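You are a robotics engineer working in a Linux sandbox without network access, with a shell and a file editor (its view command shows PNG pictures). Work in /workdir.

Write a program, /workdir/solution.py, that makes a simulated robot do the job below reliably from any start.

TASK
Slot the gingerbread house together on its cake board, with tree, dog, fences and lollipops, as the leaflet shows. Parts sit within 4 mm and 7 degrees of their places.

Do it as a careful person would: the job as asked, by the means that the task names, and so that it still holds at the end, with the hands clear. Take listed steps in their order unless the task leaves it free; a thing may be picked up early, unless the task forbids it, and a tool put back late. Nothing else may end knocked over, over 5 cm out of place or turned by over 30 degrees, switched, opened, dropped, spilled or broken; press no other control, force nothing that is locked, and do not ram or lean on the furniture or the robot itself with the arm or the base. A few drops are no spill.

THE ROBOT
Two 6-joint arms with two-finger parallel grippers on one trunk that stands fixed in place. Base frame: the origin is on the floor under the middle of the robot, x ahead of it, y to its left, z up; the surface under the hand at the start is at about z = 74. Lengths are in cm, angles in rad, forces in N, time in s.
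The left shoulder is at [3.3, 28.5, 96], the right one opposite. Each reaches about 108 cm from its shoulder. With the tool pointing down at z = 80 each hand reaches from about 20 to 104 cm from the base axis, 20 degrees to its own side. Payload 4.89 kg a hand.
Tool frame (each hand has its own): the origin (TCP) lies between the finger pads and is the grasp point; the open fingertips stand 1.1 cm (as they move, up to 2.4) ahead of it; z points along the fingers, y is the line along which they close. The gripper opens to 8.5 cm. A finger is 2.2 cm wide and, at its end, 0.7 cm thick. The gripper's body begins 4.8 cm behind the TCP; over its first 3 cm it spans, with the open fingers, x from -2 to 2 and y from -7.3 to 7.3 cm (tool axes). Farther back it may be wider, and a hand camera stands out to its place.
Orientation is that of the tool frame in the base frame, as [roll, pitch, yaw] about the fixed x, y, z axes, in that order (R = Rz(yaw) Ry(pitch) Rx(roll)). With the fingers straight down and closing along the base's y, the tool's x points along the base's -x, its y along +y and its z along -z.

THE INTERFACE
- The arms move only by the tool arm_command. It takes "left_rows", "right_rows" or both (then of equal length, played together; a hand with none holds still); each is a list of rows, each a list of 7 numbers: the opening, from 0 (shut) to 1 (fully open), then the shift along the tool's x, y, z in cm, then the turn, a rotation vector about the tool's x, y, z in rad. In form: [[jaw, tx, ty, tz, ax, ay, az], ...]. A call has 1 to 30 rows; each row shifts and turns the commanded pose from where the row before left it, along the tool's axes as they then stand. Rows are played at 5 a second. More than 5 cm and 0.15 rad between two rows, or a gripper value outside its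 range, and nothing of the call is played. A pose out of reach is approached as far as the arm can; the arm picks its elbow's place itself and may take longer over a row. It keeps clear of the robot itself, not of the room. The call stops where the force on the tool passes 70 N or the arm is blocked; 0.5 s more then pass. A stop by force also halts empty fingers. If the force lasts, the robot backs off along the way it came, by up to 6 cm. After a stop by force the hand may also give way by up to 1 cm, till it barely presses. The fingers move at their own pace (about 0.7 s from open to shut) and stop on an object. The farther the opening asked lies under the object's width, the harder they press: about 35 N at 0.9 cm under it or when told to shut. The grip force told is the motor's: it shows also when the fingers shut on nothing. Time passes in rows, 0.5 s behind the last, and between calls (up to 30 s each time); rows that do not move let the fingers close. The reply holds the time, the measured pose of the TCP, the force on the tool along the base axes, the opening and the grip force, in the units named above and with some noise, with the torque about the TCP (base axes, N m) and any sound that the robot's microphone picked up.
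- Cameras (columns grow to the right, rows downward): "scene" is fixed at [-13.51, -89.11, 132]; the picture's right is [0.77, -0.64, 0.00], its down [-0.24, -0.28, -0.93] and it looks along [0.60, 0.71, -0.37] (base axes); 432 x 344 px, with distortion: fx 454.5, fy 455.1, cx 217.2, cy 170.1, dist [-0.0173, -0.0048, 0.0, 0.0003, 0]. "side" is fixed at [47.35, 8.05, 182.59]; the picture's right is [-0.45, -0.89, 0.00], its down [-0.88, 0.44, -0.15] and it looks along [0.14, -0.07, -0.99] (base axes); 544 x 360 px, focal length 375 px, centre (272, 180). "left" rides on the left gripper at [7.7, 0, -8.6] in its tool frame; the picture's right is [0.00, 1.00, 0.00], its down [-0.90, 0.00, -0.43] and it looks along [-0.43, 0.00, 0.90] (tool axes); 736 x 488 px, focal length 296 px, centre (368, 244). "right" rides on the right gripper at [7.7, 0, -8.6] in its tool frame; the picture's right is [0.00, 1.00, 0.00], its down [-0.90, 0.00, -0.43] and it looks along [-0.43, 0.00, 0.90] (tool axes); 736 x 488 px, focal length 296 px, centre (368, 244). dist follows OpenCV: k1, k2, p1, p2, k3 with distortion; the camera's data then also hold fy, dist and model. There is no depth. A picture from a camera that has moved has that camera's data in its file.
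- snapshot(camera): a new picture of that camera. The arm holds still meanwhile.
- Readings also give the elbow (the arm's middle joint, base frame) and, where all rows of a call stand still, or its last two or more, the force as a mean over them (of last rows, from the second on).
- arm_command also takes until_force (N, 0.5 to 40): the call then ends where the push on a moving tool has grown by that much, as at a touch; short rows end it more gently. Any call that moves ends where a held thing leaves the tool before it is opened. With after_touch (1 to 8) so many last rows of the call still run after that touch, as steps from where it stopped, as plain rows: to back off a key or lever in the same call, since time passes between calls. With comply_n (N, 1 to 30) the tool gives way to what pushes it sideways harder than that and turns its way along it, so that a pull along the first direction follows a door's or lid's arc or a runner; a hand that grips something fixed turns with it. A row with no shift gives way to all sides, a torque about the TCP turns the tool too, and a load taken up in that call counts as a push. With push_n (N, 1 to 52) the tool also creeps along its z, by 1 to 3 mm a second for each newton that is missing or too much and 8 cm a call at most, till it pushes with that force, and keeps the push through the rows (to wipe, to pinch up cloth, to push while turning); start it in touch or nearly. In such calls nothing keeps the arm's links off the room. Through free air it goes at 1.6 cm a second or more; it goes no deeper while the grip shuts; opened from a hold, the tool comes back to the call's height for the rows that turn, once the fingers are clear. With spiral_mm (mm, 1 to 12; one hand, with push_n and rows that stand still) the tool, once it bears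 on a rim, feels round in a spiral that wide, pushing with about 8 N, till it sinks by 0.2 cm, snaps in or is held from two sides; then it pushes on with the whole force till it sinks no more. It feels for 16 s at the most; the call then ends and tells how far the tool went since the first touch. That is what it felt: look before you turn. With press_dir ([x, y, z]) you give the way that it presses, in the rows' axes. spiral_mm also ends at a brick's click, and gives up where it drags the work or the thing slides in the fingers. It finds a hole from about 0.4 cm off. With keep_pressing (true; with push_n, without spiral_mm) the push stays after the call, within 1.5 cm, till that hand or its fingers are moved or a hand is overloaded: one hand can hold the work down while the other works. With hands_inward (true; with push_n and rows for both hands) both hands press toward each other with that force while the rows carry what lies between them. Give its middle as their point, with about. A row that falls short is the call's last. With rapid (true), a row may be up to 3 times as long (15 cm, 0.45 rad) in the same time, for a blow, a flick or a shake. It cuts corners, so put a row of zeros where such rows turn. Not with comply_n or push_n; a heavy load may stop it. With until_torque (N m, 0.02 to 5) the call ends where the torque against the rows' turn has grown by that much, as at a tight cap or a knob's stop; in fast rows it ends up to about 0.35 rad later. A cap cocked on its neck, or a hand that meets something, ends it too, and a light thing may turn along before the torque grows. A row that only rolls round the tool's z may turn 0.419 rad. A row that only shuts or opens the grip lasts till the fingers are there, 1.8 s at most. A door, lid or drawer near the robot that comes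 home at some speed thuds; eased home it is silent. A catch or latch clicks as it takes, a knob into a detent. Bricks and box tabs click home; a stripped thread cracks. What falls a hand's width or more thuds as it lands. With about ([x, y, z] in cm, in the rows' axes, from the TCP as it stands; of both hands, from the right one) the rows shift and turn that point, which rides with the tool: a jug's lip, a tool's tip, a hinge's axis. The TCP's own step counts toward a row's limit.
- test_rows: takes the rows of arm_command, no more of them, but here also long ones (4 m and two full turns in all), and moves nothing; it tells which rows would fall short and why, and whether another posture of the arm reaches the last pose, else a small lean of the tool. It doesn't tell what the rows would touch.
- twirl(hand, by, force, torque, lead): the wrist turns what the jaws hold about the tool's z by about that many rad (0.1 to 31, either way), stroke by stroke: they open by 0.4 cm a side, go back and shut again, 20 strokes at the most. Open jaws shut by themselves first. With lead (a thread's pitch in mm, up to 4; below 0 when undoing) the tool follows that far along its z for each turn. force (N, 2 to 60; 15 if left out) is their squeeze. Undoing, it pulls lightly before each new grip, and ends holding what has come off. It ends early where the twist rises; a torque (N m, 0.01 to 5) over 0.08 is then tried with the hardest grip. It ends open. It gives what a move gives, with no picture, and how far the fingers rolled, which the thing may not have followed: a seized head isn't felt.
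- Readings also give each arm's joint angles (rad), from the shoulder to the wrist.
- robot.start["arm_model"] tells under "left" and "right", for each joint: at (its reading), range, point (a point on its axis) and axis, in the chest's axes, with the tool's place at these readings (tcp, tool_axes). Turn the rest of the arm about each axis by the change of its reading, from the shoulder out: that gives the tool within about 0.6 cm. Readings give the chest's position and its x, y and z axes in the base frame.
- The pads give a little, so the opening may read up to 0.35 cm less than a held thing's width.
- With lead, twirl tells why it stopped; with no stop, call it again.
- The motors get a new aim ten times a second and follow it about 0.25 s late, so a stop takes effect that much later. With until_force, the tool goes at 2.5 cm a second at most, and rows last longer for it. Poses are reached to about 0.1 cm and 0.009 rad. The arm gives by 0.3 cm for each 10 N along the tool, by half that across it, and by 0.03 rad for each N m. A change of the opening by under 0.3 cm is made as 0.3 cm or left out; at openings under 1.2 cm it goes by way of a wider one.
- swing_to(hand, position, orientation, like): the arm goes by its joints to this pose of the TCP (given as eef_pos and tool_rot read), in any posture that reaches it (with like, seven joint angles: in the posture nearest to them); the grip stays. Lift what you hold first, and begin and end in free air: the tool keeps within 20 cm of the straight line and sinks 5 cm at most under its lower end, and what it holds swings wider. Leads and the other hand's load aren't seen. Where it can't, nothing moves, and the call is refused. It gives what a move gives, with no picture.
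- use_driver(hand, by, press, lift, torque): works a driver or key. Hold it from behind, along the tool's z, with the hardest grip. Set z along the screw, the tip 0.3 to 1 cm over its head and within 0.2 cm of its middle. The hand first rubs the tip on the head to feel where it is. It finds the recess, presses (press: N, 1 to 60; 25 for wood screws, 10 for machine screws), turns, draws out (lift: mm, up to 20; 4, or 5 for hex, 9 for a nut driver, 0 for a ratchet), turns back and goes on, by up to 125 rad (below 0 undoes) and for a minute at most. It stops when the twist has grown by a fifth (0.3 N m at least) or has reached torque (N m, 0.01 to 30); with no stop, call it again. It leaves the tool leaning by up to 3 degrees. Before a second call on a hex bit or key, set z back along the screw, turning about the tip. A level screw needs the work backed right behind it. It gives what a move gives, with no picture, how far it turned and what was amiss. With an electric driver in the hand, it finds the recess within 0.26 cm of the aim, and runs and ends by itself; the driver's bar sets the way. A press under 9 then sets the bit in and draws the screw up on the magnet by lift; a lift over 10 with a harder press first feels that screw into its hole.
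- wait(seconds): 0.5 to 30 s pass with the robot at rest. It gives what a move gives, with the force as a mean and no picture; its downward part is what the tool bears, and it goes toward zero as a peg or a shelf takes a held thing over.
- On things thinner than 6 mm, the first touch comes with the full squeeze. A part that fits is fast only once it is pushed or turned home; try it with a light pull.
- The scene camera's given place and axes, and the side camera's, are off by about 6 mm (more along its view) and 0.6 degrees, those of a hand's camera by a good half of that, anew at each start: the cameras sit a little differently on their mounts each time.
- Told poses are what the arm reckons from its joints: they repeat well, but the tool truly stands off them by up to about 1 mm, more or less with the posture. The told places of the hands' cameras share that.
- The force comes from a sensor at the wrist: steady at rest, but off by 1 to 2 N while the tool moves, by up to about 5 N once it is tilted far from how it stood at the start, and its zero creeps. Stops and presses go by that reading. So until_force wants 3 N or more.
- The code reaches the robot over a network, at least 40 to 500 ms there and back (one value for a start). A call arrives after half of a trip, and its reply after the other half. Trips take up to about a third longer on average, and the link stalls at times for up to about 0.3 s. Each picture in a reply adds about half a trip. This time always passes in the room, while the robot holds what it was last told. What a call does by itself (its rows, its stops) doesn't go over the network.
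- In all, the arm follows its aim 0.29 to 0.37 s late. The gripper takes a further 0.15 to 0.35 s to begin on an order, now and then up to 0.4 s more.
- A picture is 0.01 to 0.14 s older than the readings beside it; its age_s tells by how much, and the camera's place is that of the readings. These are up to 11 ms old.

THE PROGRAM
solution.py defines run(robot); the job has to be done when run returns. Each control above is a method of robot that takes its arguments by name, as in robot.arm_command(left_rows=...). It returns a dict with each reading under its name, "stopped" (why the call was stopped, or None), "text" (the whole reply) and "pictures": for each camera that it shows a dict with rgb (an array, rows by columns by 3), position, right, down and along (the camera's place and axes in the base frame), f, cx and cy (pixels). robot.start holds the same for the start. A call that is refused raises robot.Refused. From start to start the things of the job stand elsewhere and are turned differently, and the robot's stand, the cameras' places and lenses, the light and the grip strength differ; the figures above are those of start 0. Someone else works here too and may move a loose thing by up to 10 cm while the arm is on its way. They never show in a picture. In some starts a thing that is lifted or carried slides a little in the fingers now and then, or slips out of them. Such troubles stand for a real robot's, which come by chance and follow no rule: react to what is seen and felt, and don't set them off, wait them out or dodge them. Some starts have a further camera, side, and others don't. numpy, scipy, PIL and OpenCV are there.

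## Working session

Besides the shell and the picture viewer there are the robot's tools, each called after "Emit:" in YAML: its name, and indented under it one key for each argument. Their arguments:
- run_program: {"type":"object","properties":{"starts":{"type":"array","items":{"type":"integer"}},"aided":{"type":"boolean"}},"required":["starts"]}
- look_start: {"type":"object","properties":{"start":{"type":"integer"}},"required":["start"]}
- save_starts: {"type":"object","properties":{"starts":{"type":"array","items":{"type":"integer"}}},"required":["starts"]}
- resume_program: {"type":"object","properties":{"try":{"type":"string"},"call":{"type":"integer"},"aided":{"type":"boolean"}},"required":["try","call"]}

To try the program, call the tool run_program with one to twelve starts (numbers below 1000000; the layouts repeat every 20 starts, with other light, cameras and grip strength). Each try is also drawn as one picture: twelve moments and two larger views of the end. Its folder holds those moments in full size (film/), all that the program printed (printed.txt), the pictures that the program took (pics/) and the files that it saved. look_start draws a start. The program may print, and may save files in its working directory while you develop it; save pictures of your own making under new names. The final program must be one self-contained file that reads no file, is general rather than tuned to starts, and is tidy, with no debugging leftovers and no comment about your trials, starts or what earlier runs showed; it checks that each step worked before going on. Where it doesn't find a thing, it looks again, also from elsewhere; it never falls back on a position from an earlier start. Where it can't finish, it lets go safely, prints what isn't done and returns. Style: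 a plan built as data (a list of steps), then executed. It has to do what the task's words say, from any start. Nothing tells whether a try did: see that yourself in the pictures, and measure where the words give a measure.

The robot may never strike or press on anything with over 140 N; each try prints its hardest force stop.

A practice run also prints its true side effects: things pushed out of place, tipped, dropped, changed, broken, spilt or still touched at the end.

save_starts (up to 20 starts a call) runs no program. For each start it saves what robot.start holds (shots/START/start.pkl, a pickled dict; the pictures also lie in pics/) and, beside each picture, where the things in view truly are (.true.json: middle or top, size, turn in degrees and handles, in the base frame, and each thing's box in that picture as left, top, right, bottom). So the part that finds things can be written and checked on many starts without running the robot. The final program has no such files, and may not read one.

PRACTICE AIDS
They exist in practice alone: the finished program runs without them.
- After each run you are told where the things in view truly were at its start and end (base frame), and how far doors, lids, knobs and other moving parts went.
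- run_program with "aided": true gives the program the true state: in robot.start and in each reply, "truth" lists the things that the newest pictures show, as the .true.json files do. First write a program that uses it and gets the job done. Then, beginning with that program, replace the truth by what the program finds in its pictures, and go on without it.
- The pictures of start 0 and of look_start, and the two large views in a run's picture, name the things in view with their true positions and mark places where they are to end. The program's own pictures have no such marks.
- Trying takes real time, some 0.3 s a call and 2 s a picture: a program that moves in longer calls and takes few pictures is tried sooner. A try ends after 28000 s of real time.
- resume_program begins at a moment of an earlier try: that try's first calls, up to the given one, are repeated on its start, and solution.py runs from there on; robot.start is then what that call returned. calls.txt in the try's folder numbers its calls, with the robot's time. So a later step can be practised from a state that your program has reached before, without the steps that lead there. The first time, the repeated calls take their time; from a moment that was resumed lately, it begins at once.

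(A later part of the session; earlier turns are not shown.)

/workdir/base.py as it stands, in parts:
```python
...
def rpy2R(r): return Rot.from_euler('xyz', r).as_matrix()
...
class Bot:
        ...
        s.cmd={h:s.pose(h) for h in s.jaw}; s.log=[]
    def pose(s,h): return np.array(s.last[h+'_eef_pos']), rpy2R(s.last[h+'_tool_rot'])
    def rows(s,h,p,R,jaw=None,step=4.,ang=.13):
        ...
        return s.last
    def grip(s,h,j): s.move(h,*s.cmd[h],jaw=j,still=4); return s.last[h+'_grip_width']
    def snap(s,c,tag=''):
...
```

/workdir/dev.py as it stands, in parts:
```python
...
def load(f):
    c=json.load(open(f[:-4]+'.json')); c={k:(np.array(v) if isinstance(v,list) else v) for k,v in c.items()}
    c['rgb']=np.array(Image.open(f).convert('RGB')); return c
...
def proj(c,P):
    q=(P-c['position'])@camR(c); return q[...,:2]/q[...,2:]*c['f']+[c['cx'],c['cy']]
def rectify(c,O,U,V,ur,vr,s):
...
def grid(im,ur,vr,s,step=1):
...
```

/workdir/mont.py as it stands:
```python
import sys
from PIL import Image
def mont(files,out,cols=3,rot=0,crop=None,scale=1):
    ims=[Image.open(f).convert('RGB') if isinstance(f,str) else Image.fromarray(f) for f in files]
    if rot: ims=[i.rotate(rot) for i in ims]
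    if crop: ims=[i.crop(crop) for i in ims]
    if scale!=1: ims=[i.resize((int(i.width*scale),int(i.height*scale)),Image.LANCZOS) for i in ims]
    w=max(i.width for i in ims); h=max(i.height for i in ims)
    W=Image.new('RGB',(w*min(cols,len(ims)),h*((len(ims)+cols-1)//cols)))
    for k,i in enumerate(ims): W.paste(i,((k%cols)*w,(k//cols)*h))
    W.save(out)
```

```bash
mkdir -p /workdir/src; cd /workdir; cat > src/a_geometry.py <<'E'
"""Slots a gingerbread house together on its cake board with two arms.

Every thing on the table has a solid model.  The models are fitted to the edges
in the hand cameras' pictures, and the same models are used to choose grips and
paths that keep clear.  The job is the list PLAN at the end of the file.
Lengths are in cm, angles in rad; poses are 4 x 4 matrices.
"""
import functools
import itertools
from dataclasses import dataclass, field

import cv2
import numpy as np

# ------------------------------------------------------------------ poses

DEG = np.pi / 180
X, Y, Z = np.eye(3)


def pose(rotation=None, position=(0, 0, 0)):
    result = np.eye(4)
    if rotation is not None:
        result[:3, :3] = rotation
    result[:3, 3] = position
    return result


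def shift(*offset):
    return pose(None, offset[0] if len(offset) == 1 else offset)


def turn(vector):
    return pose(cv2.Rodrigues(np.asarray(vector, float))[0])


def inverse(a):
    return pose(a[:3, :3].T, -a[:3, :3].T @ a[:3, 3])


def carry(a, points):
    return np.asarray(points, float) @ a[:3, :3].T + a[:3, 3]


def rotation_vector(a):
    m = a[:3, :3]
    sine = np.array([m[2, 1] - m[1, 2], m[0, 2] - m[2, 0], m[1, 0] - m[0, 1]]) / 2
    cosine = (np.trace(m) - 1) / 2
    if cosine < -0.999:
        return cv2.Rodrigues(np.ascontiguousarray(m))[0].ravel()
    size = np.linalg.norm(sine)
    return sine if size < 1e-9 else sine / size * np.arctan2(size, cosine)


def from_step(step):
    """The pose for a shift and a rotation vector, given as six numbers."""
    return shift(step[:3]) @ turn(step[3:])


def to_step(a):
    return np.r_[a[:3, 3], rotation_vector(a)]


def gap(a, b):
    """The distance and the angle between two poses."""
    step = to_step(inverse(a) @ b)
    return np.linalg.norm(step[:3]), np.linalg.norm(step[3:])


def between(a, b, share):
    return a @ from_step(share * to_step(inverse(a) @ b))


def about(point, vector):
    """A turn about an axis through the given point."""
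    return shift(point) @ turn(vector) @ shift(-np.asarray(point, float))


def unit(vector):
    return vector / np.maximum(np.linalg.norm(vector, axis=-1, keepdims=True), 1e-12)


def axes(y, z, position=(0, 0, 0)):
    """The pose with this z axis and its y axis as near to y as can be."""
    z = unit(np.asarray(z, float))
    x = unit(np.cross(y, z))
    return pose(np.column_stack([x, np.cross(z, x), z]), position)


def wrap(angle):
    return (angle + np.pi) % (2 * np.pi) - np.pi


# ----------------------------------------------------------------- solids

FLAT = np.eye(3)
UPRIGHT = np.column_stack([X, Z, -Y])
SIDEWAYS = np.column_stack([Y, Z, X])


def box(x0, x1, y0, y1):
    return [(x0, y0), (x1, y0), (x1, y1), (x0, y1)]


def centred(x, y, length, width):
    return box(x - length / 2, x + length / 2, y - width / 2, y + width / 2)


def circle(x, y, radius, corners=16):
    angles = np.arange(corners) * 2 * np.pi / corners
    radius *= 2 / (1 + np.cos(np.pi / corners))
    return list(zip(x + radius * np.cos(angles), y + radius * np.sin(angles)))


def mirrored(half):
    """The closed outline whose right half is given from the bottom up."""
    return list(half) + [(-x, y) for x, y in reversed(half) if x > 0]


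def clipped(length, width, corner):
    x, y = length / 2, width / 2
    return mirrored([(x - corner, -y), (x, corner - y), (x, y - corner), (x - corner, y)])


class Prism:
    """An outline with holes, drawn out from low to high along the third of its axes."""

    def __init__(self, rings, low, high, tone=None, basis=FLAT, creases=False):
        self.low, self.high, self.tone, self.basis, self.creases = low, high, tone, basis, creases
        self.rings = []
        for index, ring in enumerate(rings):
            ring = np.array(ring, float)
            area = np.sum(ring[:, 0] * np.roll(ring[:, 1], -1) - ring[:, 1] * np.roll(ring[:, 0], -1))
            self.rings.append(ring if (area > 0) == (index == 0) else ring[::-1])
        self.starts = np.vstack(self.rings)
        self.sides = np.vstack([np.roll(ring, -1, 0) - ring for ring in self.rings])
        self.least = np.r_[self.starts.min(0), low]
        self.most = np.r_[self.starts.max(0), high]

    def _inside(self, points):
        u, v = points[:, :1] - self.starts[:, 0], points[:, 1:2] - self.starts[:, 1]
        du, dv = self.sides.T
        straddles = (v >= 0) != (v >= dv)
        return (straddles & ((u * dv - v * du) * dv < 0)).sum(1) % 2 == 1

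    def distance(self, points, within):
        """Signed distance of the points; beyond `within` it is only a lower bound."""
        local = points @ self.basis
        result = np.linalg.norm(np.maximum(np.maximum(self.least - local, local - self.most), 0), axis=1)
        near = np.flatnonzero(result < within)
        if len(near):
            local = local[near]
            offsets = local[:, None, :2] - self.starts
            share = np.clip((offsets * self.sides).sum(2) / (self.sides ** 2).sum(1), 0, 1)
            across = np.sqrt(((offsets - share[..., None] * self.sides) ** 2).sum(2).min(1))
            across[self._inside(local)] *= -1
            along = np.maximum(self.low - local[:, 2], local[:, 2] - self.high)
            result[near] = (np.hypot(np.maximum(across, 0), np.maximum(along, 0))
                            + np.minimum(np.maximum(across, along), 0))
        return result

    def first_hit(self, origin, rays):
        """How many of its own lengths each ray runs before it meets the prism."""
        origin, rays = origin @ self.basis, rays @ self.basis
        rays = np.where(np.abs(rays) < 1e-9, 1e-9, rays)
        a, b = (self.least - 1e-4 - origin) / rays, (self.most + 1e-4 - origin) / rays
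        enter, leave = np.maximum(np.minimum(a, b).max(1), 0), np.maximum(a, b).min(1)
        result = np.full(len(rays), np.inf)
        near = np.flatnonzero(enter < leave)
        if len(near):
            rays, enter, leave = rays[near], enter[near], leave[near]
            offsets = self.starts - origin[:2]
            cross = rays[:, :1] * self.sides[:, 1] - rays[:, 1:2] * self.sides[:, 0]
            cross = np.where(np.abs(cross) < 1e-12, 1e-12, cross)
            run = (offsets[:, 0] * self.sides[:, 1] - offsets[:, 1] * self.sides[:, 0]) / cross
            share = (offsets[:, 0] * rays[:, 1:2] - offsets[:, 1] * rays[:, :1]) / cross
            meets = (share >= 0) & (share <= 1) & (run >= enter[:, None]) & (run <= leave[:, None])
            result[near] = np.where(self._inside(origin + rays * enter[:, None]), enter,
                                    np.where(meets, run, np.inf).min(1))
        return result

    def edges(self, spacing):
        """Rows of point, tangent, the normals of both faces there, and whether it is a top edge."""
        rows = []
        for ring in self.rings:
            sides = np.c_[np.roll(ring, -1, 0) - ring, np.zeros(len(ring))]
            normals = unit(np.cross(sides, Z))
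            for corner, side, normal, before in zip(ring, sides, normals, np.roll(normals, 1, 0)):
                count = max(1, round(np.linalg.norm(side) / spacing))
                for share in (np.arange(count) + 0.5) / count:
                    for level, cap in ((self.low, -Z), (self.high, Z)):
                        rows.append(np.r_[np.r_[corner, level] + share * side, unit(side), cap, normal,
                                          self.creases and cap[2] > 0])
                if np.cross(before, normal)[2] > 0:
                    count = max(3, round((self.high - self.low) / spacing))
                    for share in (np.arange(count) + 1) / (count + 1):
                        rows.append(np.r_[corner, self.low + share * (self.high - self.low), Z, before, normal, 0])
        rows = np.array(rows)
        rows[:, :12] = (rows[:, :12].reshape(-1, 3) @ self.basis.T).reshape(-1, 12)
        return rows

    def face_points(self, spacing):
        """Points well within the outline, halfway between the two faces."""
        counts = np.maximum(np.round((self.most - self.least) / spacing), 1).astype(int)
        lines = [self.least[k] + (np.arange(counts[k]) + 0.5) / counts[k] * (self.most[k] - self.least[k])
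                 for k in range(3)]
        if self.creases:
            lines[2] = [self.high - 0.01]
        points = np.stack(np.meshgrid(*lines), -1).reshape(-1, 3) @ self.basis.T
        return points[self.distance(points, 1) < (-0.005 if self.creases else -0.2)]


class Solid:
    """A union of prisms.  Those with a tone are looked for in pictures."""

    def __init__(self, prisms, spacing=0.35):
        self.prisms = prisms
        parts = [prism.edges(spacing) for prism in prisms]
        rows = np.vstack(parts)
        tones = np.concatenate([[prism.tone or ""] * len(part) for prism, part in zip(prisms, parts)])
        self.outline = rows[:, :3]
        self.middle = (self.outline.min(0) + self.outline.max(0)) / 2
        self.radius = np.linalg.norm(self.outline - self.middle, axis=1).max()
        self.edges, self.tones = rows[tones != ""], tones[tones != ""]
        _, spread = np.unique(np.floor(self.outline / 0.6), axis=0, return_index=True)
        self.skin = self.outline[spread]

    @functools.cached_property
    def body(self):
        """Points in the solid and the tones that they show."""
        shown = [(prism.face_points(max(0.4, self.radius / 14)), prism.tone) for prism in self.prisms if prism.tone]
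        return np.vstack([points for points, _ in shown]), np.concatenate([[t] * len(p) for p, t in shown])

    def distance(self, points, within=3.0):
        return np.min([prism.distance(points, within) for prism in self.prisms], 0)


@dataclass(eq=False)
class Body:
    """A solid somewhere: in the base frame, or in the tool frame of the hand that holds it."""
    solid: Solid
    pose: np.ndarray
    name: str = ""
    hand: str = None


def clearance(first, first_pose, second, second_pose, within=3.0):
    """The gap between two solids, told exactly up to `within`; below zero they overlap."""
    relative = inverse(second_pose) @ first_pose
    apart = np.linalg.norm(carry(relative, first.middle) - second.middle) - first.radius - second.radius
    if apart > within:
        return within
    return min(within, second.distance(carry(relative, first.skin), within).min(),
               first.distance(carry(inverse(relative), second.skin), within).min())
E
cat > src/b_models.py <<'E'


# ------------------------------------------------- the kit and the gripper

TABLE = 74.0
THICK = 0.7
SLOT_DEPTH = 1.5
BOARD_TOP = 2.4
RACK_TOP = 2.0
PITCH = 35 * DEG


def plate(*rings, tone="biscuit"):
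    """A biscuit standing on the middle of its lower edge, its faces toward +y and -y."""
    return Solid([Prism(rings, -THICK / 2, THICK / 2, tone, UPRIGHT)], 0.3)


GABLE = plate(mirrored([(7.0, 0), (7.2, 0.3), (7.2, 8.16), (6.2, 8.86), (6.0, 8.4), (6.0, 5.0), (5.2, 5.0),
                        (5.2, 9.1), (5.05, 9.66), (4.1, 10.33), (4.58, 11.05), (4.56, 11.45), (4.02, 11.83),
                        (3.65, 11.72), (3.12, 11.02), (0, 13.2)]))
WALL = plate(mirrored([(0, 0), (3.4, 0), (3.6, 0.5), (3.6, 3.5), (4.4, 3.5), (4.4, 0.5), (4.6, 0), (5.7, 0),
                       (5.7, 7.0)]))
FORKED_HALF = plate(mirrored([(3.0, 0), (3.2, 0.3), (3.2, 2.2), (2.1, 4.0), (2.65, 4.0), (1.45, 6.4), (1.95, 6.4),
                              (1.0, 8.4), (0.6, 8.4), (0.4, 7.9), (0.4, 5.2)]), tone="fir")
POINTED_HALF = plate(mirrored([(0, 3.8), (0.4, 3.8), (0.4, 0.5), (0.6, 0), (3.2, 0), (3.2, 0.7), (2.1, 2.5),
                               (2.65, 2.5), (1.45, 4.9), (1.95, 4.9), (0.75, 7.0), (1.2, 7.0), (0, 9.4)]), tone="fir")
DOG = plate([(-2.6, 0), (2.6, 0), (2.8, 0.3), (2.8, 1.6), (2.1, 1.6), (2.1, 3.8), (3.0, 5.1), (2.6, 5.3), (1.6, 4.3),
             (-1.0, 4.3), (-1.0, 5.6), (-1.3, 6.7), (-1.9, 6.0), (-3.4, 5.3), (-3.3, 4.6), (-2.2, 4.4), (-2.0, 1.6),
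             (-2.8, 1.6), (-2.8, 0.3)], box(-1.1, 1.1, 1.6, 2.8))
FENCE = plate(mirrored([(2.6, 0), (2.8, 0.3), (2.8, 3.6), (1.93, 4.5), (0.96, 3.6), (0, 4.5)]))
ROOF = Solid([Prism([clipped(8.6, 12.8, 0.15), centred(0, 4, 1.3, 1.05), centred(0, -4, 1.3, 1.05)],
                    0, THICK, "biscuit"),
              Prism([circle(0, 0, 1.0)], THICK, 1.9), Prism([circle(0, 0, 0.7)], 1.9, 2.6)], 0.4)
STICK = Solid([Prism([circle(0, 0, 0.7)], -5.5, 5.5, "mint", UPRIGHT)])
LOLLIPOP_HEAD = 5.9


def lollipop(tone):
    """A lollipop standing on its tip, its faces toward +y and -y."""
    return Solid([Prism([circle(0, LOLLIPOP_HEAD, 1.5, 32)], -0.5, 0.5, tone, UPRIGHT),
                  Prism([circle(0, 0, 0.3)], 0, 4.45, "white")], 0.25)


HOUSE_X, FRONT_Y, BACK_Y = 6.0, -1.2, 6.8
BOARD_SLOTS = [(HOUSE_X, FRONT_Y, 14.6), (HOUSE_X, BACK_Y, 14.6), (-10.6, 5.2, 6.6), (-7.5, -2.2, 5.8),
               (-11.8, -8.2, 5.8), (-5.0, -8.2, 5.8)]
BOARD_HOLES = [(1.6, -7.8), (10.4, -7.8)]
BOARD_SWEETS = [(HOUSE_X, -4.4), (HOUSE_X, -6.8), (HOUSE_X, -9.2)]
BOARD = Solid([Prism([clipped(32, 21, 0.3)] + [centred(x, y, length, 0.8) for x, y, length in BOARD_SLOTS]
                     + [circle(x, y, 0.35, 12) for x, y in BOARD_HOLES], -SLOT_DEPTH, 0, "white", creases=True),
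               Prism([clipped(32.6, 21.6, 0.3)], -BOARD_TOP, -SLOT_DEPTH)]
              + [Prism([circle(x, y, 0.9, 8)], 0, 0.2) for x, y in BOARD_SWEETS], 0.5)


def rack(rows, holes=()):
    rings = [centred(0, 0, 17, 20)] + [centred(0, y, 15, 0.9) for y in rows] + [circle(*h, 0.35, 12) for h in holes]
    return Solid([Prism(rings, -SLOT_DEPTH, 0, "wood", creases=True),
                  Prism([centred(0, 0, 17, 20)], -RACK_TOP, -SLOT_DEPTH)], 0.6)


HOUSE_ROWS, GARDEN_ROWS = (-7.5, -2.5, 2.5, 7.5), (-8.0, -4.0, 0.0, 4.0)
HOUSE_RACK = rack(HOUSE_ROWS)
GARDEN_RACK = rack(GARDEN_ROWS, [(-4, 8), (4, 8)])

FULL_OPENING = 8.5


def fingertip(opening):
    """How far the fingertips stand ahead of the TCP."""
    return np.sqrt(33.05 - (opening / 2 - 0.55) ** 2) - 3.33


def link(a, b, radius):
    a, b = np.array(a), np.array(b)
    along = unit(b - a) * radius
    across = np.array([-along[1], along[0]])
    return [a - along / 2 + across, a - along, a - along / 2 - across,
            b + along / 2 - across, b + along, b + along / 2 + across]


@functools.lru_cache(None)
def _gripper(opening, margin):
    y, tip = opening / 2, fingertip(opening)
    pivot, outer = np.array([y + 0.77, tip - 4.45]), np.array([y + 2.57, tip - 5.1])
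    swing = np.arctan2(3.7, 4.4) - np.arctan2(pivot[0] - 1.32, pivot[1] + 7.76)
    knee = np.array([3.06, -8.36]) + 3.17 * np.array([np.cos(swing - 0.12), np.sin(swing - 0.12)])
    finger = [(box(y, y + 0.7 + margin, tip - 3.8, tip + margin), 1.1),
              ([(y + 0.6, tip - 0.6), (y + 1.1 + margin, tip - 0.6), (y + 1.5 + margin, tip - 1.3),
                (y + 1.6 + margin, tip - 3.6), (y + 3.0 + margin, tip - 4.7), (y + 0.6, tip - 5.0)], 0.75),
              (link(pivot, (1.32, -7.76), 0.65 + margin), 1.95),
              (link(outer, knee, 0.6 + margin), 1.35),
              (link(knee, (3.06, -8.36), 0.65 + margin), 0.9)]
    prisms = [Prism([np.array(ring) * (side, 1)], -half - margin, half + margin, None, SIDEWAYS)
              for ring, half in finger for side in (1, -1)]
    prisms += [Prism([centred(0, 0, 6.0 + 2 * margin, 7.5)], -9.5, -6.5 + margin),
               Prism([circle(0, 0, 3.9, 12)], -20, -9.5)]
    if not margin:
        prisms += [Prism([box(6.3, 10.6, -2.2, 2.2)], -12.6, -7.9), Prism([box(3, 7, -1, 1)], -13.5, -10.5)]
    return Solid(prisms, 0.8)


def gripper(opening, margin=0.0):
    """The gripper in its tool frame; with a margin it is widened and lacks its camera."""
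    return _gripper(round(float(np.clip(opening, 0, FULL_OPENING)) * 5) / 5, margin)
E
cat > src/c_vision.py <<'E'


# --------------------------------------------------------------- pictures

# Ranges of log(red / green), log(blue / green) and log(brightness / the table's) for each tone.
TONES = {
    "biscuit": ((0.30, 0.95), (-1.3, -0.27), (-2.0, 0.55)),
    "wood": ((0.08, 0.33), (-0.62, -0.20), (-0.9, 0.9)),
    "fir": ((-1.2, -0.33), (-1.2, -0.30), (-2.2, 0.5)),
    "white": ((-0.09, 0.13), (-0.20, 0.12), (-0.25, 1.5)),
    "red": ((0.75, 3.0), (-0.45, 0.4), (-1.8, 0.5)),
    "yellow": ((0.02, 0.45), (-3.0, -0.80), (-0.9, 0.9)),
    "table": ((-0.36, -0.11), (-0.32, -0.04), (-1.0, 0.6)),
}
TABLE_HUE = np.array([-0.21, -0.19])
SOFTNESS = np.array([0.05, 0.06, 0.2])


def likeness(features, tone):
    """How well colour features match a tone, from 0 to 1."""
    if tone == "mint":
        return np.maximum(likeness(features, "white"), likeness(features, "red"))
    low, high = np.array(TONES[tone]).T
    within = np.minimum(features - low, high - features) / SOFTNESS
    return np.clip(0.5 + within.min(-1) / 2, 0, 1)


class View:
    """One picture of a hand camera, with the state of both hands at that moment."""

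    def __init__(self, hand, picture, tools, openings, mount):
        self.hand, self.tools, self.openings, self.mount = hand, tools, openings, mount
        self.focal, self.centre = picture["f"], np.array([picture["cx"], picture["cy"]]) - 0.5
        self.rgb = np.asarray(picture["rgb"], np.float32)
        self.size = np.array(self.rgb.shape[1::-1])
        self.error = np.eye(4)
        coarse = self._raw(self.rgb[::4, ::4].reshape(-1, 3))
        table = coarse[(np.abs(coarse[:, :2] - TABLE_HUE) < 0.12).all(1) & (coarse[:, 2] > 4.0)]
        self.balance = np.r_[0, 0, np.log(130)]
        if len(table) > 600:
            self.balance = np.median(table, 0) - np.r_[TABLE_HUE, 0]
            self.balance[:2] = np.clip(self.balance[:2], -0.08, 0.08)

    @staticmethod
    def _raw(rgb):
        logs = np.log(np.maximum(rgb, 0) + 4)
        return np.stack([logs[..., 0] - logs[..., 1], logs[..., 2] - logs[..., 1],
                         np.log(np.maximum(rgb @ np.float32([0.3, 0.55, 0.15]), 0) + 4)], -1)

    def features(self, rgb):
        return self._raw(rgb) - self.balance

    @functools.cached_property
    def smooth(self):
        return cv2.GaussianBlur(self.rgb, (0, 0), 0.6)

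    @functools.lru_cache(32)
    def tone_map(self, tone):
        return likeness(self.features(self.smooth), tone).astype(np.float32)

    @property
    def camera(self):
        return self.tools[self.hand] @ self.error @ self.mount.pose

    def where(self, body):
        """The body's pose in the base frame when the picture was taken."""
        if body.hand is None:
            return body.pose
        return self.tools[body.hand] @ (self.error if body.hand == self.hand else np.eye(4)) @ body.pose

    def pixels(self, seen):
        """Pixels of points that are given in the camera's frame."""
        return seen[..., :2] / np.maximum(seen[..., 2:], 1e-3) * self.focal + self.centre

    def project(self, points):
        return self.pixels(carry(inverse(self.camera), points))

    def rays(self, pixels):
        flat = (np.asarray(pixels, float) - self.centre) / self.focal
        return np.concatenate([flat, np.ones_like(flat[..., :1])], -1) @ self.camera[:3, :3].T

    def on_level(self, pixels, height):
        rays, eye = self.rays(pixels), self.camera[:3, 3]
        return eye + rays * (height - eye[2]) / np.minimum(rays[..., 2:], -1e-3)

    def framed(self, pixels, border=3):
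        return ((pixels > border) & (pixels < self.size - 1 - border)).all(-1)

    def grippers(self):
        return [Body(gripper(self.openings[hand], self.mount.margin if hand == self.hand else 0.25), np.eye(4),
                     hand=hand) for hand in self.tools]

    def cast(self, rays, bodies):
        """For each ray from the camera, its run to the first body that it meets and the tone there."""
        run, tones = np.full(len(rays), np.inf), np.full(len(rays), "table", "U8")
        directions = unit(rays)
        for body in bodies:
            into = inverse(self.where(body))
            eye, local = carry(into, self.camera[:3, 3]), rays @ into[:3, :3].T
            ahead = body.solid.middle - eye
            beside = ahead @ ahead - np.maximum(directions @ into[:3, :3].T @ ahead, 0) ** 2
            near = np.flatnonzero(beside < body.solid.radius ** 2 + 0.5)
            for prism in body.solid.prisms if len(near) else ():
                hits = prism.first_hit(eye, local[near])
                closer = hits < run[near]
                run[near[closer]], tones[near[closer]] = hits[closer], prism.tone or ""
        return run, tones


@dataclass
class Mount:
    """Where a camera sits in its tool frame, and by how much that may be off."""
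    pose: np.ndarray
    margin: float = 0.9


def sample(image, pixels):
    pixels = pixels.astype(np.float32)
    return cv2.remap(image, pixels[..., 0], pixels[..., 1], cv2.INTER_LINEAR, borderMode=cv2.BORDER_REPLICATE)


def visible_edges(view, body, others):
    """Indices of the body's edge points that the view should show against another tone."""
    solid = body.solid
    into_camera = inverse(view.camera) @ view.where(body)
    points, first, second = solid.edges[:, :3], solid.edges[:, 6:9], solid.edges[:, 9:12]
    to_eye = unit(inverse(into_camera)[:3, 3] - points)
    a, b = (first * to_eye).sum(1), (second * to_eye).sum(1)
    crease = solid.edges[:, 12] > 0
    seen = carry(into_camera, points)
    index = np.flatnonzero(np.where(crease, a > 0.15, (a > 0) != (b > 0)) & (seen[:, 2] > 2)
                           & view.framed(view.pixels(seen), 5))
    if not len(index):
        return index
    blockers = [other for other in others if other is not body] + view.grippers()
    pixels, normals, lengths = edge_pixels(view, body, index)
    depth = seen[index, 2]
    lifted = carry(view.where(body), points[index] + 0.04 * (first[index] + second[index]))
    own_run, _ = view.cast(lifted - view.camera[:3, 3], [body])
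    run, tones = view.cast(view.rays(np.vstack([pixels - 2 * normals, pixels + 2.5 * normals])), blockers)
    behind_run, behind = view.cast(view.rays(pixels + 2.5 * normals), [body])
    (inner_run, outer_run), outer = run.reshape(2, -1), tones[len(index):]
    outer = np.where(behind_run < outer_run, behind, outer)
    clear = (own_run > 1) & (np.minimum(inner_run, outer_run) > depth - 0.25) & (lengths > 0.25)
    return index[clear & (crease[index] | (outer != solid.tones[index]))]


def edge_pixels(view, body, index):
    """Pixels of edge points, the outward normals there and how much the edges are foreshortened."""
    edges = body.solid.edges[index]
    into_camera = inverse(view.camera) @ view.where(body)
    seen = carry(into_camera, edges[:, :3])
    pixels = view.pixels(seen)
    along = view.pixels(carry(into_camera, edges[:, :3] + 0.01 * edges[:, 3:6])) - pixels
    outward = edges[:, 9:12] + edges[:, 6:9] * (edges[:, 12:] == 0)
    out = view.pixels(carry(into_camera, edges[:, :3] + 0.01 * outward)) - pixels
    normals = unit(along[:, ::-1] * (1, -1))
    normals *= np.where((normals * out).sum(1) < 0, -1, 1)[:, None]
    return pixels, normals, np.linalg.norm(along, axis=1) * seen[:, 2] / (0.01 * view.focal)


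def find_edges(view, pixels, normals, tones, creases, reach):
    """Searches along the normals for where each tone ends.  Returns the offsets and their strengths."""
    offsets = np.arange(-reach - 3, reach + 3.01, 0.5)
    colours = sample(view.smooth, pixels[:, None] + offsets[:, None] * normals[:, None])
    features = view.features(colours)
    inner, outer = (features[:, :-12] + 2 * features[:, 2:-10]) / 3, (features[:, 12:] + 2 * features[:, 10:-2]) / 3
    change = (features[:, 3:-9] - features[:, 9:-3]) * (1, 0.7, 0.4)
    strength = np.linalg.norm(change, axis=2)
    score = np.tanh(strength / 0.25)
    for tone in np.unique(tones):
        rows = tones == tone
        score[rows] *= likeness(inner[rows], tone)
        same = likeness(outer[rows], tone)
        darker = np.clip((inner[rows, :, 2] - outer[rows, :, 2]) / 0.25, 0, 1)
        score[rows] *= np.maximum(1 - same, darker * creases[rows, None])
    best = np.argmax(score * (1 + 0.3 * strength.clip(0, 1)) * (1 - 0.4 * (offsets[6:-6] / reach) ** 2), 1)
    rows = np.arange(len(pixels))
    centre = best + 6
    direction = colours[rows, centre - 4] - colours[rows, centre + 4]
    window = colours[rows[:, None], centre[:, None] + np.arange(-6, 7)]
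    profile = (window * direction[:, None]).sum(2)
    slope = np.maximum(profile[:, :-2] - profile[:, 2:], 0)
    peak = np.argmax(slope[:, 2:-2], 1) + 2
    slope = np.maximum(slope - 0.4 * slope[rows, peak][:, None], 0) * (np.abs(np.arange(11) - peak[:, None]) <= 3)
    middle = (slope * (np.arange(11) - 5)).sum(1) / np.maximum(slope.sum(1), 1e-9)
    return offsets[centre] + middle / 2, score[rows, best]


@dataclass
class Match:
    """How many of a body's edge points should show, and how many of them were found in place."""
    expected: int = 0
    found: int = 0
    spread: np.ndarray = field(default_factory=lambda: np.full(6, np.inf))

    @property
    def share(self):
        return self.found / max(self.expected, 1)


def fit(views, free, others=(), reaches=(8, 4, 2), loose_views=None, mounts=None):
    """Moves bodies until their edges lie on those in the pictures.

    `free` maps each body to how far it is thought to be off in each of its six
    directions, `loose_views` does so for the hands' poses in the views and
    `mounts` for the cameras in the hands.  Returns a Match for each body.
    """
    unknowns = ([(body, "pose", doubt) for body, doubt in free.items()]
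                + [(view, "error", doubt) for view, doubt in (loose_views or {}).items()]
                + [(mount, "pose", doubt) for mount, doubt in mounts or ()])
    columns = {id(owner): slice(6 * k, 6 * k + 6) for k, (owner, _, _) in enumerate(unknowns)}
    first = [getattr(owner, name) for owner, name, _ in unknowns]
    prior = 1 / np.maximum(np.concatenate([doubt for _, _, doubt in unknowns]), 1e-5) ** 2
    bodies = list(free) + [body for body in others if body not in free]
    matches = {}
    for reach in reaches:
        found = []
        matches = {body: Match() for body in free}
        for view, body in itertools.product(views, free):
            index = visible_edges(view, body, bodies)
            if len(index):
                pixels, normals, _ = edge_pixels(view, body, index)
                offsets, scores = find_edges(view, pixels, normals, body.solid.tones[index],
                                             body.solid.edges[index, 12] > 0, reach)
                good = scores > 0.2
                matches[body].expected += len(index)
                found.append((view, body, body.solid.edges[index[good], :3],
                              (pixels + offsets[:, None] * normals)[good], normals[good], scores[good]))
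        for scale in (reach, reach / 2, max(reach / 4, 0.5), max(reach / 4, 0.5)):
            matrix = np.diag(prior)
            vector = -prior * np.concatenate([to_step(inverse(start) @ getattr(owner, name))
                                              for start, (owner, name, _) in zip(first, unknowns)])
            for match in matches.values():
                match.found = 0
            for view, body, points, targets, normals, scores in found:
                residuals, jacobian = _linearise(view, body, points, targets, normals, columns, len(prior))
                weights = scores / (1 + (residuals / scale) ** 2) ** 2
                matrix += jacobian.T @ (jacobian * weights[:, None])
                vector -= jacobian.T @ (residuals * weights)
                matches[body].found += int((np.abs(residuals) < 1.2).sum())
            step = np.linalg.solve(matrix, vector)
            for owner, name, _ in unknowns:
                setattr(owner, name, getattr(owner, name) @ from_step(step[columns[id(owner)]]))
    spread = np.sqrt(np.diag(np.linalg.inv(matrix)))
    for body, match in matches.items():
        match.spread = spread[columns[id(body)]]
    return matches


def _linearise(view, body, points, targets, normals, columns, count):
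    into_camera = inverse(view.camera) @ view.where(body)
    seen = carry(into_camera, points)
    residuals = ((view.pixels(seen) - targets) * normals).sum(1)
    slope = np.c_[normals, -(normals * seen[:, :2]).sum(1) / seen[:, 2]] * view.focal / seen[:, 2:]
    jacobian = np.zeros((len(points), count))

    def enter(owner, frame, sign):
        if id(owner) in columns:
            local = slope @ frame[:3, :3]
            jacobian[:, columns[id(owner)]] = sign * np.c_[local, np.cross(carry(inverse(frame), seen), local)]

    enter(body, into_camera, 1)
    enter(view.mount, np.eye(4), -1)
    if body.hand != view.hand:
        enter(view, inverse(view.mount.pose), -1)
    return residuals, jacobian
E
cat > build.py <<'E'
import glob,sys
def text(upto='z'):
    return ''.join(open(f).read() for f in sorted(glob.glob('/workdir/src/*.py')) if f.split('/')[-1][0]<=upto)
if __name__=='__main__':
    t=text()
    open('/workdir/lib.py','w').write(t)
    for extra in sys.argv[1:]: t+='\n\n'+open(extra).read()
    open('/workdir/solution.py','w').write(t)
E
cat > dv.py <<'E'
import pickle,time,glob,json
from lib import *
from mont import mont
from base import rpy2R
np.set_printoptions(precision=3,suppress=True,linewidth=170)
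def campose(c):
    M=np.stack([c['right'],c['down'],c['along']],1); u,_,vt=np.linalg.svd(M); return pose(u@vt,c['position'])
def old_views(path,mounts=None):
    L=pickle.load(open(path,'rb')); V=[]; mounts=mounts or {}
    for l in L:
        h=l['cam']; tools={k:pose(rpy2R(l['last'][k+'_tool_rot']),l['last'][k+'_eef_pos']) for k in('left','right')}
        l['m']=inverse(tools[h])@campose(l['pic'])
        if h not in mounts: mounts[h]=Mount(l['m']); mounts[h].nom=l['m']
        tools[h]=campose(l['pic'])@inverse(mounts[h].nom)
        v=View(h,l['pic'],tools,{k:l['last'][k+'_grip_width'] for k in tools},mounts[h]); v.tag=l['tag']; v.truth=l['truth']; v.m=l['m']; V.append(v)
    return V,mounts
def draw(view,bodies,others=(),scale=2,reach=2,crop=None,grip=False):
    im=cv2.resize(view.rgb.astype(np.uint8),None,fx=scale,fy=scale,interpolation=cv2.INTER_CUBIC)
    allb=list(bodies)+[o for o in others if o not in bodies]; P=[]
    for b in bodies:
        idx=visible_edges(view,b,allb)
        if not len(idx): continue
        px,n,_=edge_pixels(view,b,idx); off,sc=find_edges(view,px,n,b.solid.tones[idx],b.solid.edges[idx,12]>0,reach); P.append(px)
        for p,o,s in zip(px,off,sc):
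            c=(0,255,0) if s>.2 and abs(o)<.6 else (255,255,0) if s>.2 and abs(o)<1.2 else (255,0,255)
            cv2.circle(im,tuple(int(x) for x in ((p+.5)*scale-.5)*16),int(16*max(1,scale/3)),c,-1,cv2.LINE_AA,4)
    if grip:
        for h in view.tools:
            for p in view.project(carry(view.where(Body(None,np.eye(4),hand=h)),gripper(view.openings[h]).outline)):
                if view.framed(p): cv2.circle(im,tuple(int(x) for x in (p+.5)*scale),1,(0,255,255),-1)
    if crop=='auto' and P:
        P=np.vstack(P); a=np.maximum(P.min(0)-15,0)*scale; b=(P.max(0)+15)*scale; im=im[int(a[1]):int(b[1]),int(a[0]):int(b[0])]
    elif crop and crop!='auto': im=im[int(crop[1]*scale):int(crop[3]*scale),int(crop[0]*scale):int(crop[2]*scale)]
    return np.ascontiguousarray(im)
def side_residuals(views,body,others=(),reach=3):
    """median offset in cm of each outline side"""
    out={}
    for v in views:
        idx=visible_edges(v,body,[body]+list(others))
        if not len(idx): continue
        px,n,_=edge_pixels(v,body,idx); off,sc=find_edges(v,px,n,body.solid.tones[idx],body.solid.edges[idx,12]>0,reach)
        E=body.solid.edges[idx]; W=v.where(body)
        gain=((v.project(carry(W,E[:,:3]+.01*E[:,9:12]))-px)*n).sum(1)/.01
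        for e,o,s,g in zip(E,off,sc,gain):
            if s>.3 and g>4: out.setdefault((tuple(e[9:12].round(2)),round(float(e[:3]@e[9:12]),2)),[]).append((o/g,*e[:3]))
    return out
def rect(view,T,ur,vr,s,ax=(0,1)):
    from dev import grid
    u=np.arange(ur[0],ur[1],1/s); v=np.arange(vr[1],vr[0],-1/s)
    P=T[:3,3]+u[None,:,None]*T[:3,ax[0]]+v[:,None,None]*T[:3,ax[1]]
    m=view.project(P).astype(np.float32)
    return grid(cv2.remap(view.rgb,m[...,0],m[...,1],cv2.INTER_CUBIC).clip(0,255).astype(np.uint8),ur,vr,s)
E
python3 build.py; cat > t1.py <<'E'
from dv import *
V,M=old_views('runs/007_start0/log.pkl')
for v in V[:4]+V[9:13]: print(v.hand,to_step(inverse(M[v.hand].nom)@v.m),v.balance)
for h in M:
    C=[v for v in V if v.tag=='cal' and v.hand==h]
    B=Body(BOARD,shift(63.7,10.2,76.4)@turn(9*DEG*Z))
    t=time.time()
    r=fit(C,{B:[.5,.5,.3,.003,.003,.02]},reaches=(16,16,8,4,2,2),mounts=[(M[h],[.5]*3+[.01]*3)])
    print(h,r[B].share,r[B].expected,to_step(B.pose),to_step(inverse(M[h].nom)@M[h].pose),time.time()-t)
    M[h].margin=.15
    r=fit(C,{B:[.5,.5,.3,.003,.003,.02]},reaches=(3,2,2),mounts=[(M[h],[.5]*3+[.01]*3)],loose_views={v:[.03]*3+[.0005]*3 for v in C})
    print(h,r[B].share,r[B].expected,to_step(B.pose),to_step(inverse(M[h].nom)@M[h].pose))
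    for v in C: print('   ',to_step(v.error))
    for k,a in sorted(side_residuals(C,B).items()):
        a=np.array(a)
        if len(a)>=5 and max(map(abs,k[0]))==1 and h=='left': print(k[0][:2],k[1],len(a),'%.3f'%np.median(a[:,0]),a[:,1:3].mean(0))
mont([draw(V[1],[B],grip=True,scale=1.3),draw(V[12],[B],grip=True,scale=1.3)],'pics/a.png',2)
E
python3 t1.py | sed 's/np.float64//g'
```

```text
left [0. 0. 0. 0. 0. 0.] [ 0.022 -0.007  4.834]
left [ 0.016 -0.03  -0.003 -0.001 -0.001 -0.001] [0.036 0.001 4.865]
left [-0.035 -0.039  0.01  -0.     0.001 -0.001] [ 0.014 -0.013  4.824]
left [-0.034 -0.093 -0.027 -0.002  0.    -0.002] [0.031 0.013 4.877]
right [0. 0. 0. 0. 0. 0.] [-0.017  0.019  4.887]
right [-0.054  0.027  0.017  0.     0.    -0.001] [-0.011  0.02   4.929]
right [-0.03  -0.05  -0.009  0.001 -0.    -0.001] [0.    0.027 4.938]
right [-0.02  -0.002  0.022 -0.001 -0.001 -0.002] [-0.023  0.015  4.846]
left 0.9936359779380568 2357 [63.725 10.178 76.501  0.    -0.     0.162] [-0.685 -0.131  0.074 -0.004  0.    -0.001] 0.4129190444946289
left 0.9961641733793632 2607 [63.728 10.177 76.462 -0.    -0.     0.161] [-0.65  -0.137  0.115 -0.004 -0.001  0.   ]
    [ 0.005  0.006  0.011 -0.     0.     0.   ]
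    [ 0.013 -0.003  0.002 -0.     0.    -0.   ]
    [-0.005 -0.006 -0.022  0.    -0.     0.   ]
    [-0.018  0.019  0.016 -0.    -0.    -0.   ]
    [ 0.014 -0.016  0.001  0.     0.    -0.   ]
    [-0.009  0.    -0.009  0.    -0.    -0.   ]
((-1.0), (0.0)) -13.3 19 0.058 [13.3  2.6]
((-1.0), (0.0)) 2.1 12 0.050 [-2.1 -8.2]
((-1.0), (0.0)) 4.6 12 0.048 [-4.6 -2.2]
((-1.0), (0.0)) 7.3 12 -0.056 [-7.3  5.2]
((-1.0), (0.0)) 8.9 10 0.043 [-8.9 -8.2]
((-1.0), (0.0)) 16.0 194 0.000 [-16.      0.546]
((0.0), (-1.0)) -7.2 166 0.029 [5.745 7.2  ]
((0.0), (-1.0)) -5.6 74 0.028 [-10.477   5.6  ]
((0.0), (-1.0)) 0.8 171 0.027 [ 5.885 -0.8  ]
((0.0), (-1.0)) 1.8 69 0.027 [-7.405 -1.8  ]
((0.0), (-1.0)) 7.8 135 0.026 [-8.212 -7.8  ]
((0.0), (-1.0)) 10.5 346 0.002 [  0.436 -10.5  ]
((0.0), (1.0)) -8.6 134 0.028 [-8.187 -8.6  ]
((0.0), (1.0)) -2.6 70 0.028 [-7.431 -2.6  ]
((0.0), (1.0)) -1.6 171 0.026 [ 5.885 -1.6  ]
((0.0), (1.0)) 4.8 74 0.018 [-10.477   4.8  ]
((0.0), (1.0)) 6.4 166 0.021 [5.745 6.4  ]
((0.0), (1.0)) 10.5 340 0.001 [-0.237 10.5  ]
((1.0), (0.0)) -14.7 10 0.049 [-14.7  -8.2]
((1.0), (0.0)) -13.9 10 0.141 [-13.9   5.2]
((1.0), (0.0)) -10.4 10 0.049 [-10.4  -2.2]
((1.0), (0.0)) -7.9 10 0.048 [-7.9 -8.2]
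((1.0), (0.0)) -1.3 24 0.048 [-1.3  2.8]
((1.0), (0.0)) 16.0 201 -0.001 [16.     0.295]
right 0.988898756660746 2252 [63.775 10.196 76.596  0.001  0.001  0.158] [ 0.06   0.243  0.009  0.002  0.003 -0.002] 0.38379812240600586
right 0.9949297971918877 2564 [63.776 10.19  76.596  0.     0.001  0.161] [ 0.022  0.223  0.014  0.001  0.005 -0.004]
    [-0.01  -0.009 -0.016  0.    -0.    -0.   ]
    [ 0.017  0.016  0.007 -0.     0.     0.   ]
    [ 0.009 -0.015 -0.015  0.    -0.    -0.   ]
    [-0.007  0.023  0.018 -0.     0.     0.   ]
    [-0.005 -0.013 -0.003 -0.    -0.    -0.   ]
    [-0.004 -0.002  0.01   0.     0.     0.   ]
```

View /workdir/pics/a.png

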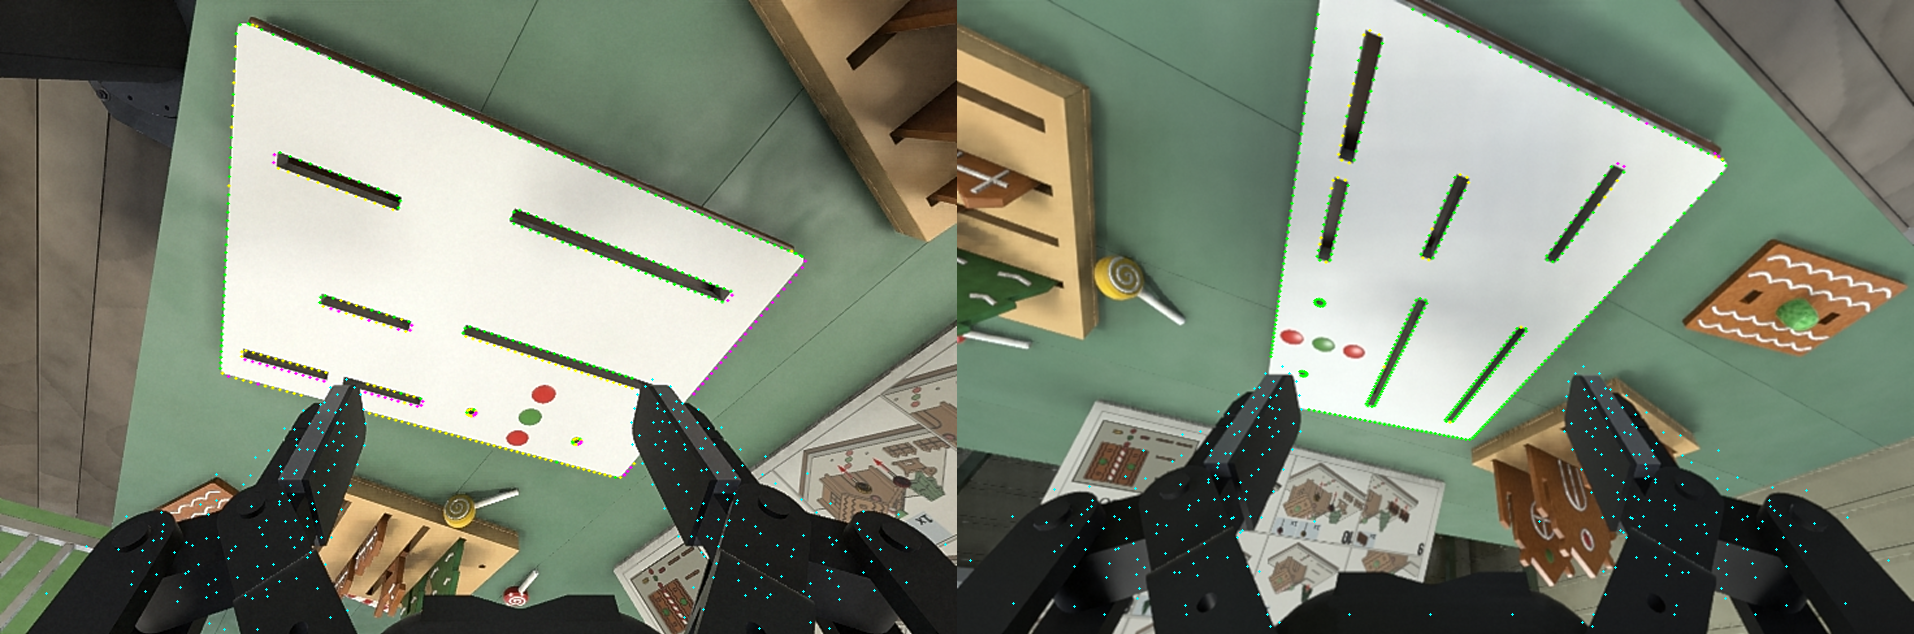

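```bash
cd /workdir; python3 - <<'E'
import re
s=open('src/b_models.py').read()
s=s.replace("BOARD_TOP = 2.4","BOARD_TOP = 2.5")
s=s.replace("""[(HOUSE_X, FRONT_Y, 14.6), (HOUSE_X, BACK_Y, 14.6), (-10.6, 5.2, 6.6), (-7.5, -2.2, 5.8),
               (-11.8, -8.2, 5.8), (-5.0, -8.2, 5.8)]""","""[(HOUSE_X, FRONT_Y, 14.5), (HOUSE_X, BACK_Y, 14.5), (-10.5, 5.2, 6.5), (-7.5, -2.2, 5.7),
               (-11.8, -8.2, 5.7), (-5.0, -8.2, 5.7)]""").replace("centred(x, y, length, 0.8)","centred(x, y, length, 0.75)")
open('src/b_models.py','w').write(s)
E
python3 build.py; cat >> dv.py <<'E'
def cal0():
    V,M=old_views('runs/007_start0/log.pkl')
    for h in M:
        C=[v for v in V if v.tag=='cal' and v.hand==h]
        B=Body(BOARD,shift(63.7,10.2,76.5)@turn(9*DEG*Z))
        fit(C,{B:[.5,.5,.02,.003,.003,.02]},reaches=(16,16,8,4,2),mounts=[(M[h],[.5]*3+[.01]*3)])
        M[h].margin=.15
        fit(C,{B:[.5,.5,.02,.003,.003,.02]},reaches=(3,2),mounts=[(M[h],[.5]*3+[.01]*3)],loose_views={v:[.03]*3+[.0005]*3 for v in C})
    return V,M,B
def overlay(view,body,T,ur,vr,s,ax=(0,2)):
    im=rect(view,view.where(body)@T,ur,vr,s,ax)
    for p in body.solid.prisms:
        for r in p.rings:
            if abs(p.basis[ax[0],0])+abs(p.basis[ax[1],1])>1.9:
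                q=np.c_[(r[:,0]-ur[0])*s,(vr[1]-r[:,1])*s]
                cv2.polylines(im,[(q*16).astype(np.int32)],True,(255,255,255),1,cv2.LINE_AA,4)
    return im
E
cat > t2.py <<'E'
from dv import *
V,M,B=cal0()
W,_=old_views('runs/006_start0/log.pkl',M)
o=[]
for k,S,top,depth in ((0,GABLE,13.2,2.5),(2,WALL,7,1.5),(3,FORKED_HALF,8.4,2.5),(4,POINTED_HALF,9.4,2.5),(5,DOG,6.7,2.5),(6,FENCE,4.5,1.4)):
    v=W[5*k+2:5*k+5]; h=v[2].hand
    b=Body(S,shift(0,0,top-depth+2.3)@turn(np.pi*X),hand=h)
    if S is DOG: b.pose=b.pose@turn(np.pi*Z)
    r=fit(v,{b:[.3,.1,.3,.01,.03,.01]},reaches=(8,4,2,2),loose_views={x:[.1]*3+[.002]*3 for x in v[:2]})
    print(k,r[b].share,r[b].expected,b.pose[:3,3],b.pose[:3,2],b.pose[:3,1],r[b].spread)
    if k<3: print('  ',[(k[0][0],k[0][2],k[1],round(float(np.median(np.array(a)[:,0])),2)) for k,a in sorted(side_residuals(v[:2],b).items()) if len(a)>2 and k[0][0]>=0])
    sg=np.sign((inverse(v[0].where(b))@v[0].camera)[1,3])
    if k>2: o.append(overlay(v[0],b,shift(0,.35*sg,0),(-4,4),(-.5,10),60))
# in the rack
for S,c,yaw,vs in ((FORKED_HALF,(74.5,-16.6),-90,(19,20,21,22)),(POINTED_HALF,(74.5,-24.4),-90,(19,20,21,22)),(DOG,(70.5,-20.5),-90,(19,20,21,22)),(FENCE,(66.5,-24.4),-90,(19,20,21,22))):
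    R=Body(GARDEN_RACK,shift(70.5,-20.5,76)@turn(-90*DEG*Z)); v=[V[i] for i in vs]
    b=Body(S,shift(*c,74.5)@turn(yaw*DEG*Z))
    r=fit(v,{b:[.3,.1,.1,.01,.01,.01],R:[.3,.3,.1,.01,.01,.01]},reaches=(4,2,2)); print(r[b].share,to_step(b.pose),r[R].share,to_step(R.pose))
    o.append(overlay(v[1 if S is not FENCE else 0],b,shift(0,-.35,0),(-4,4),(-.5,10),60))
print([(k[0][:2],k[1],round(float(np.median(np.array(a)[:,0])),2)) for k,a in sorted(side_residuals(v,R,reach=5).items()) if len(a)>3 and max(map(abs,k[0]))==1])
mont(o,'pics/a.png',4)
E
python3 t2.py | sed 's/np.float64//g'
```

```text
0 0.7128712871287128 505 [-0.032  0.107 13.008] [ 0.001 -0.014 -1.   ] [-0.004 -1.     0.014] [0.061 0.046 0.07  0.004 0.002 0.003]
   [((0.0), (-1.0), 0.0, -0.0), ((0.0), (1.0), 5.0, -0.2), ((0.57), (0.82), 10.81, -0.03), ((0.57), (0.82), 10.82, -0.06), ((0.58), (0.82), 10.8, -0.05), ((0.58), (0.82), 11.99, 0.03), ((0.8), (0.6), 4.16, -0.04), ((0.83), (-0.55), -2.32, 0.01), ((0.92), (0.4), -2.15, -0.24), ((0.97), (0.26), 7.38, -0.02), ((1.0), (0.0), -6.0, -0.18), ((1.0), (0.0), 5.2, -0.01), ((1.0), (0.0), 7.2, -0.0)]
2 0.7131782945736435 387 [-0.022  0.1    7.783] [-0.003 -0.018 -1.   ] [-0.005 -1.     0.018] [0.071 0.044 0.07  0.006 0.003 0.005]
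   [((0.0), (-1.0), -3.5, -0.11), ((0.0), (-1.0), 0.0, -0.01), ((0.0), (1.0), 7.0, -0.02), ((0.93), (-0.37), -4.27, -0.12), ((0.93), (-0.37), 3.16, -0.03), ((1.0), (0.0), -4.4, -0.15), ((1.0), (0.0), 3.6, -0.02), ((1.0), (0.0), 5.7, -0.0)]
3 0.7083333333333334 216 [-0.043 -0.141  8.318] [ 0.005  0.003 -1.   ] [-0.    -1.    -0.003] [0.071 0.03  0.071 0.004 0.005 0.007]
4 0.7126436781609196 261 [-0.106 -0.086  9.153] [ 0.002 -0.003 -1.   ] [-0.004 -1.     0.003] [0.059 0.03  0.07  0.006 0.004 0.007]
5 0.6960352422907489 227 [-0.272 -0.063  6.612] [-0.  0. -1.] [-0.006  1.     0.   ] [0.061 0.031 0.06  0.005 0.005 0.007]
6 0.7801418439716312 141 [-0.047 -0.105  5.401] [ 0.003  0.    -1.   ] [ 0.004 -1.    -0.   ] [0.055 0.03  0.055 0.008 0.006 0.008]
0.5645161290322581 [ 74.465 -16.609  74.481   0.003  -0.004  -1.568] 0.6716772151898734 [ 70.588 -20.451  75.992  -0.008   0.     -1.572]
0.5279503105590062 [ 74.494 -24.385  74.593   0.004  -0.007  -1.575] 0.6620370370370371 [ 70.588 -20.45   75.994  -0.008   0.     -1.572]
0.6898954703832753 [ 70.522 -20.463  74.574  -0.002  -0.006  -1.567] 0.6558891454965358 [ 70.586 -20.45   75.993  -0.008   0.     -1.572]
0.7784431137724551 [ 66.534 -24.361  74.484  -0.001   0.002  -1.568] 0.6469248291571754 [ 70.59  -20.45   75.994  -0.008   0.     -1.572]
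[(((-1.0), (0.0)), -7.5, -0.05), (((-1.0), (0.0)), 8.5, -0.03), (((0.0), (-1.0)), -4.45, 0.07), (((0.0), (-1.0)), -0.45, 0.08), (((0.0), (-1.0)), 3.55, 0.11), (((0.0), (-1.0)), 7.55, 0.1), (((0.0), (-1.0)), 10.0, 0.02), (((0.0), (1.0)), -8.45, 0.03), (((0.0), (1.0)), -4.45, 0.02), (((0.0), (1.0)), -0.45, 0.02), (((0.0), (1.0)), 3.55, 0.02), (((0.0), (1.0)), 10.0, -0.06), (((1.0), (0.0)), -7.5, -0.04), (((1.0), (0.0)), 8.5, -0.01)]
```

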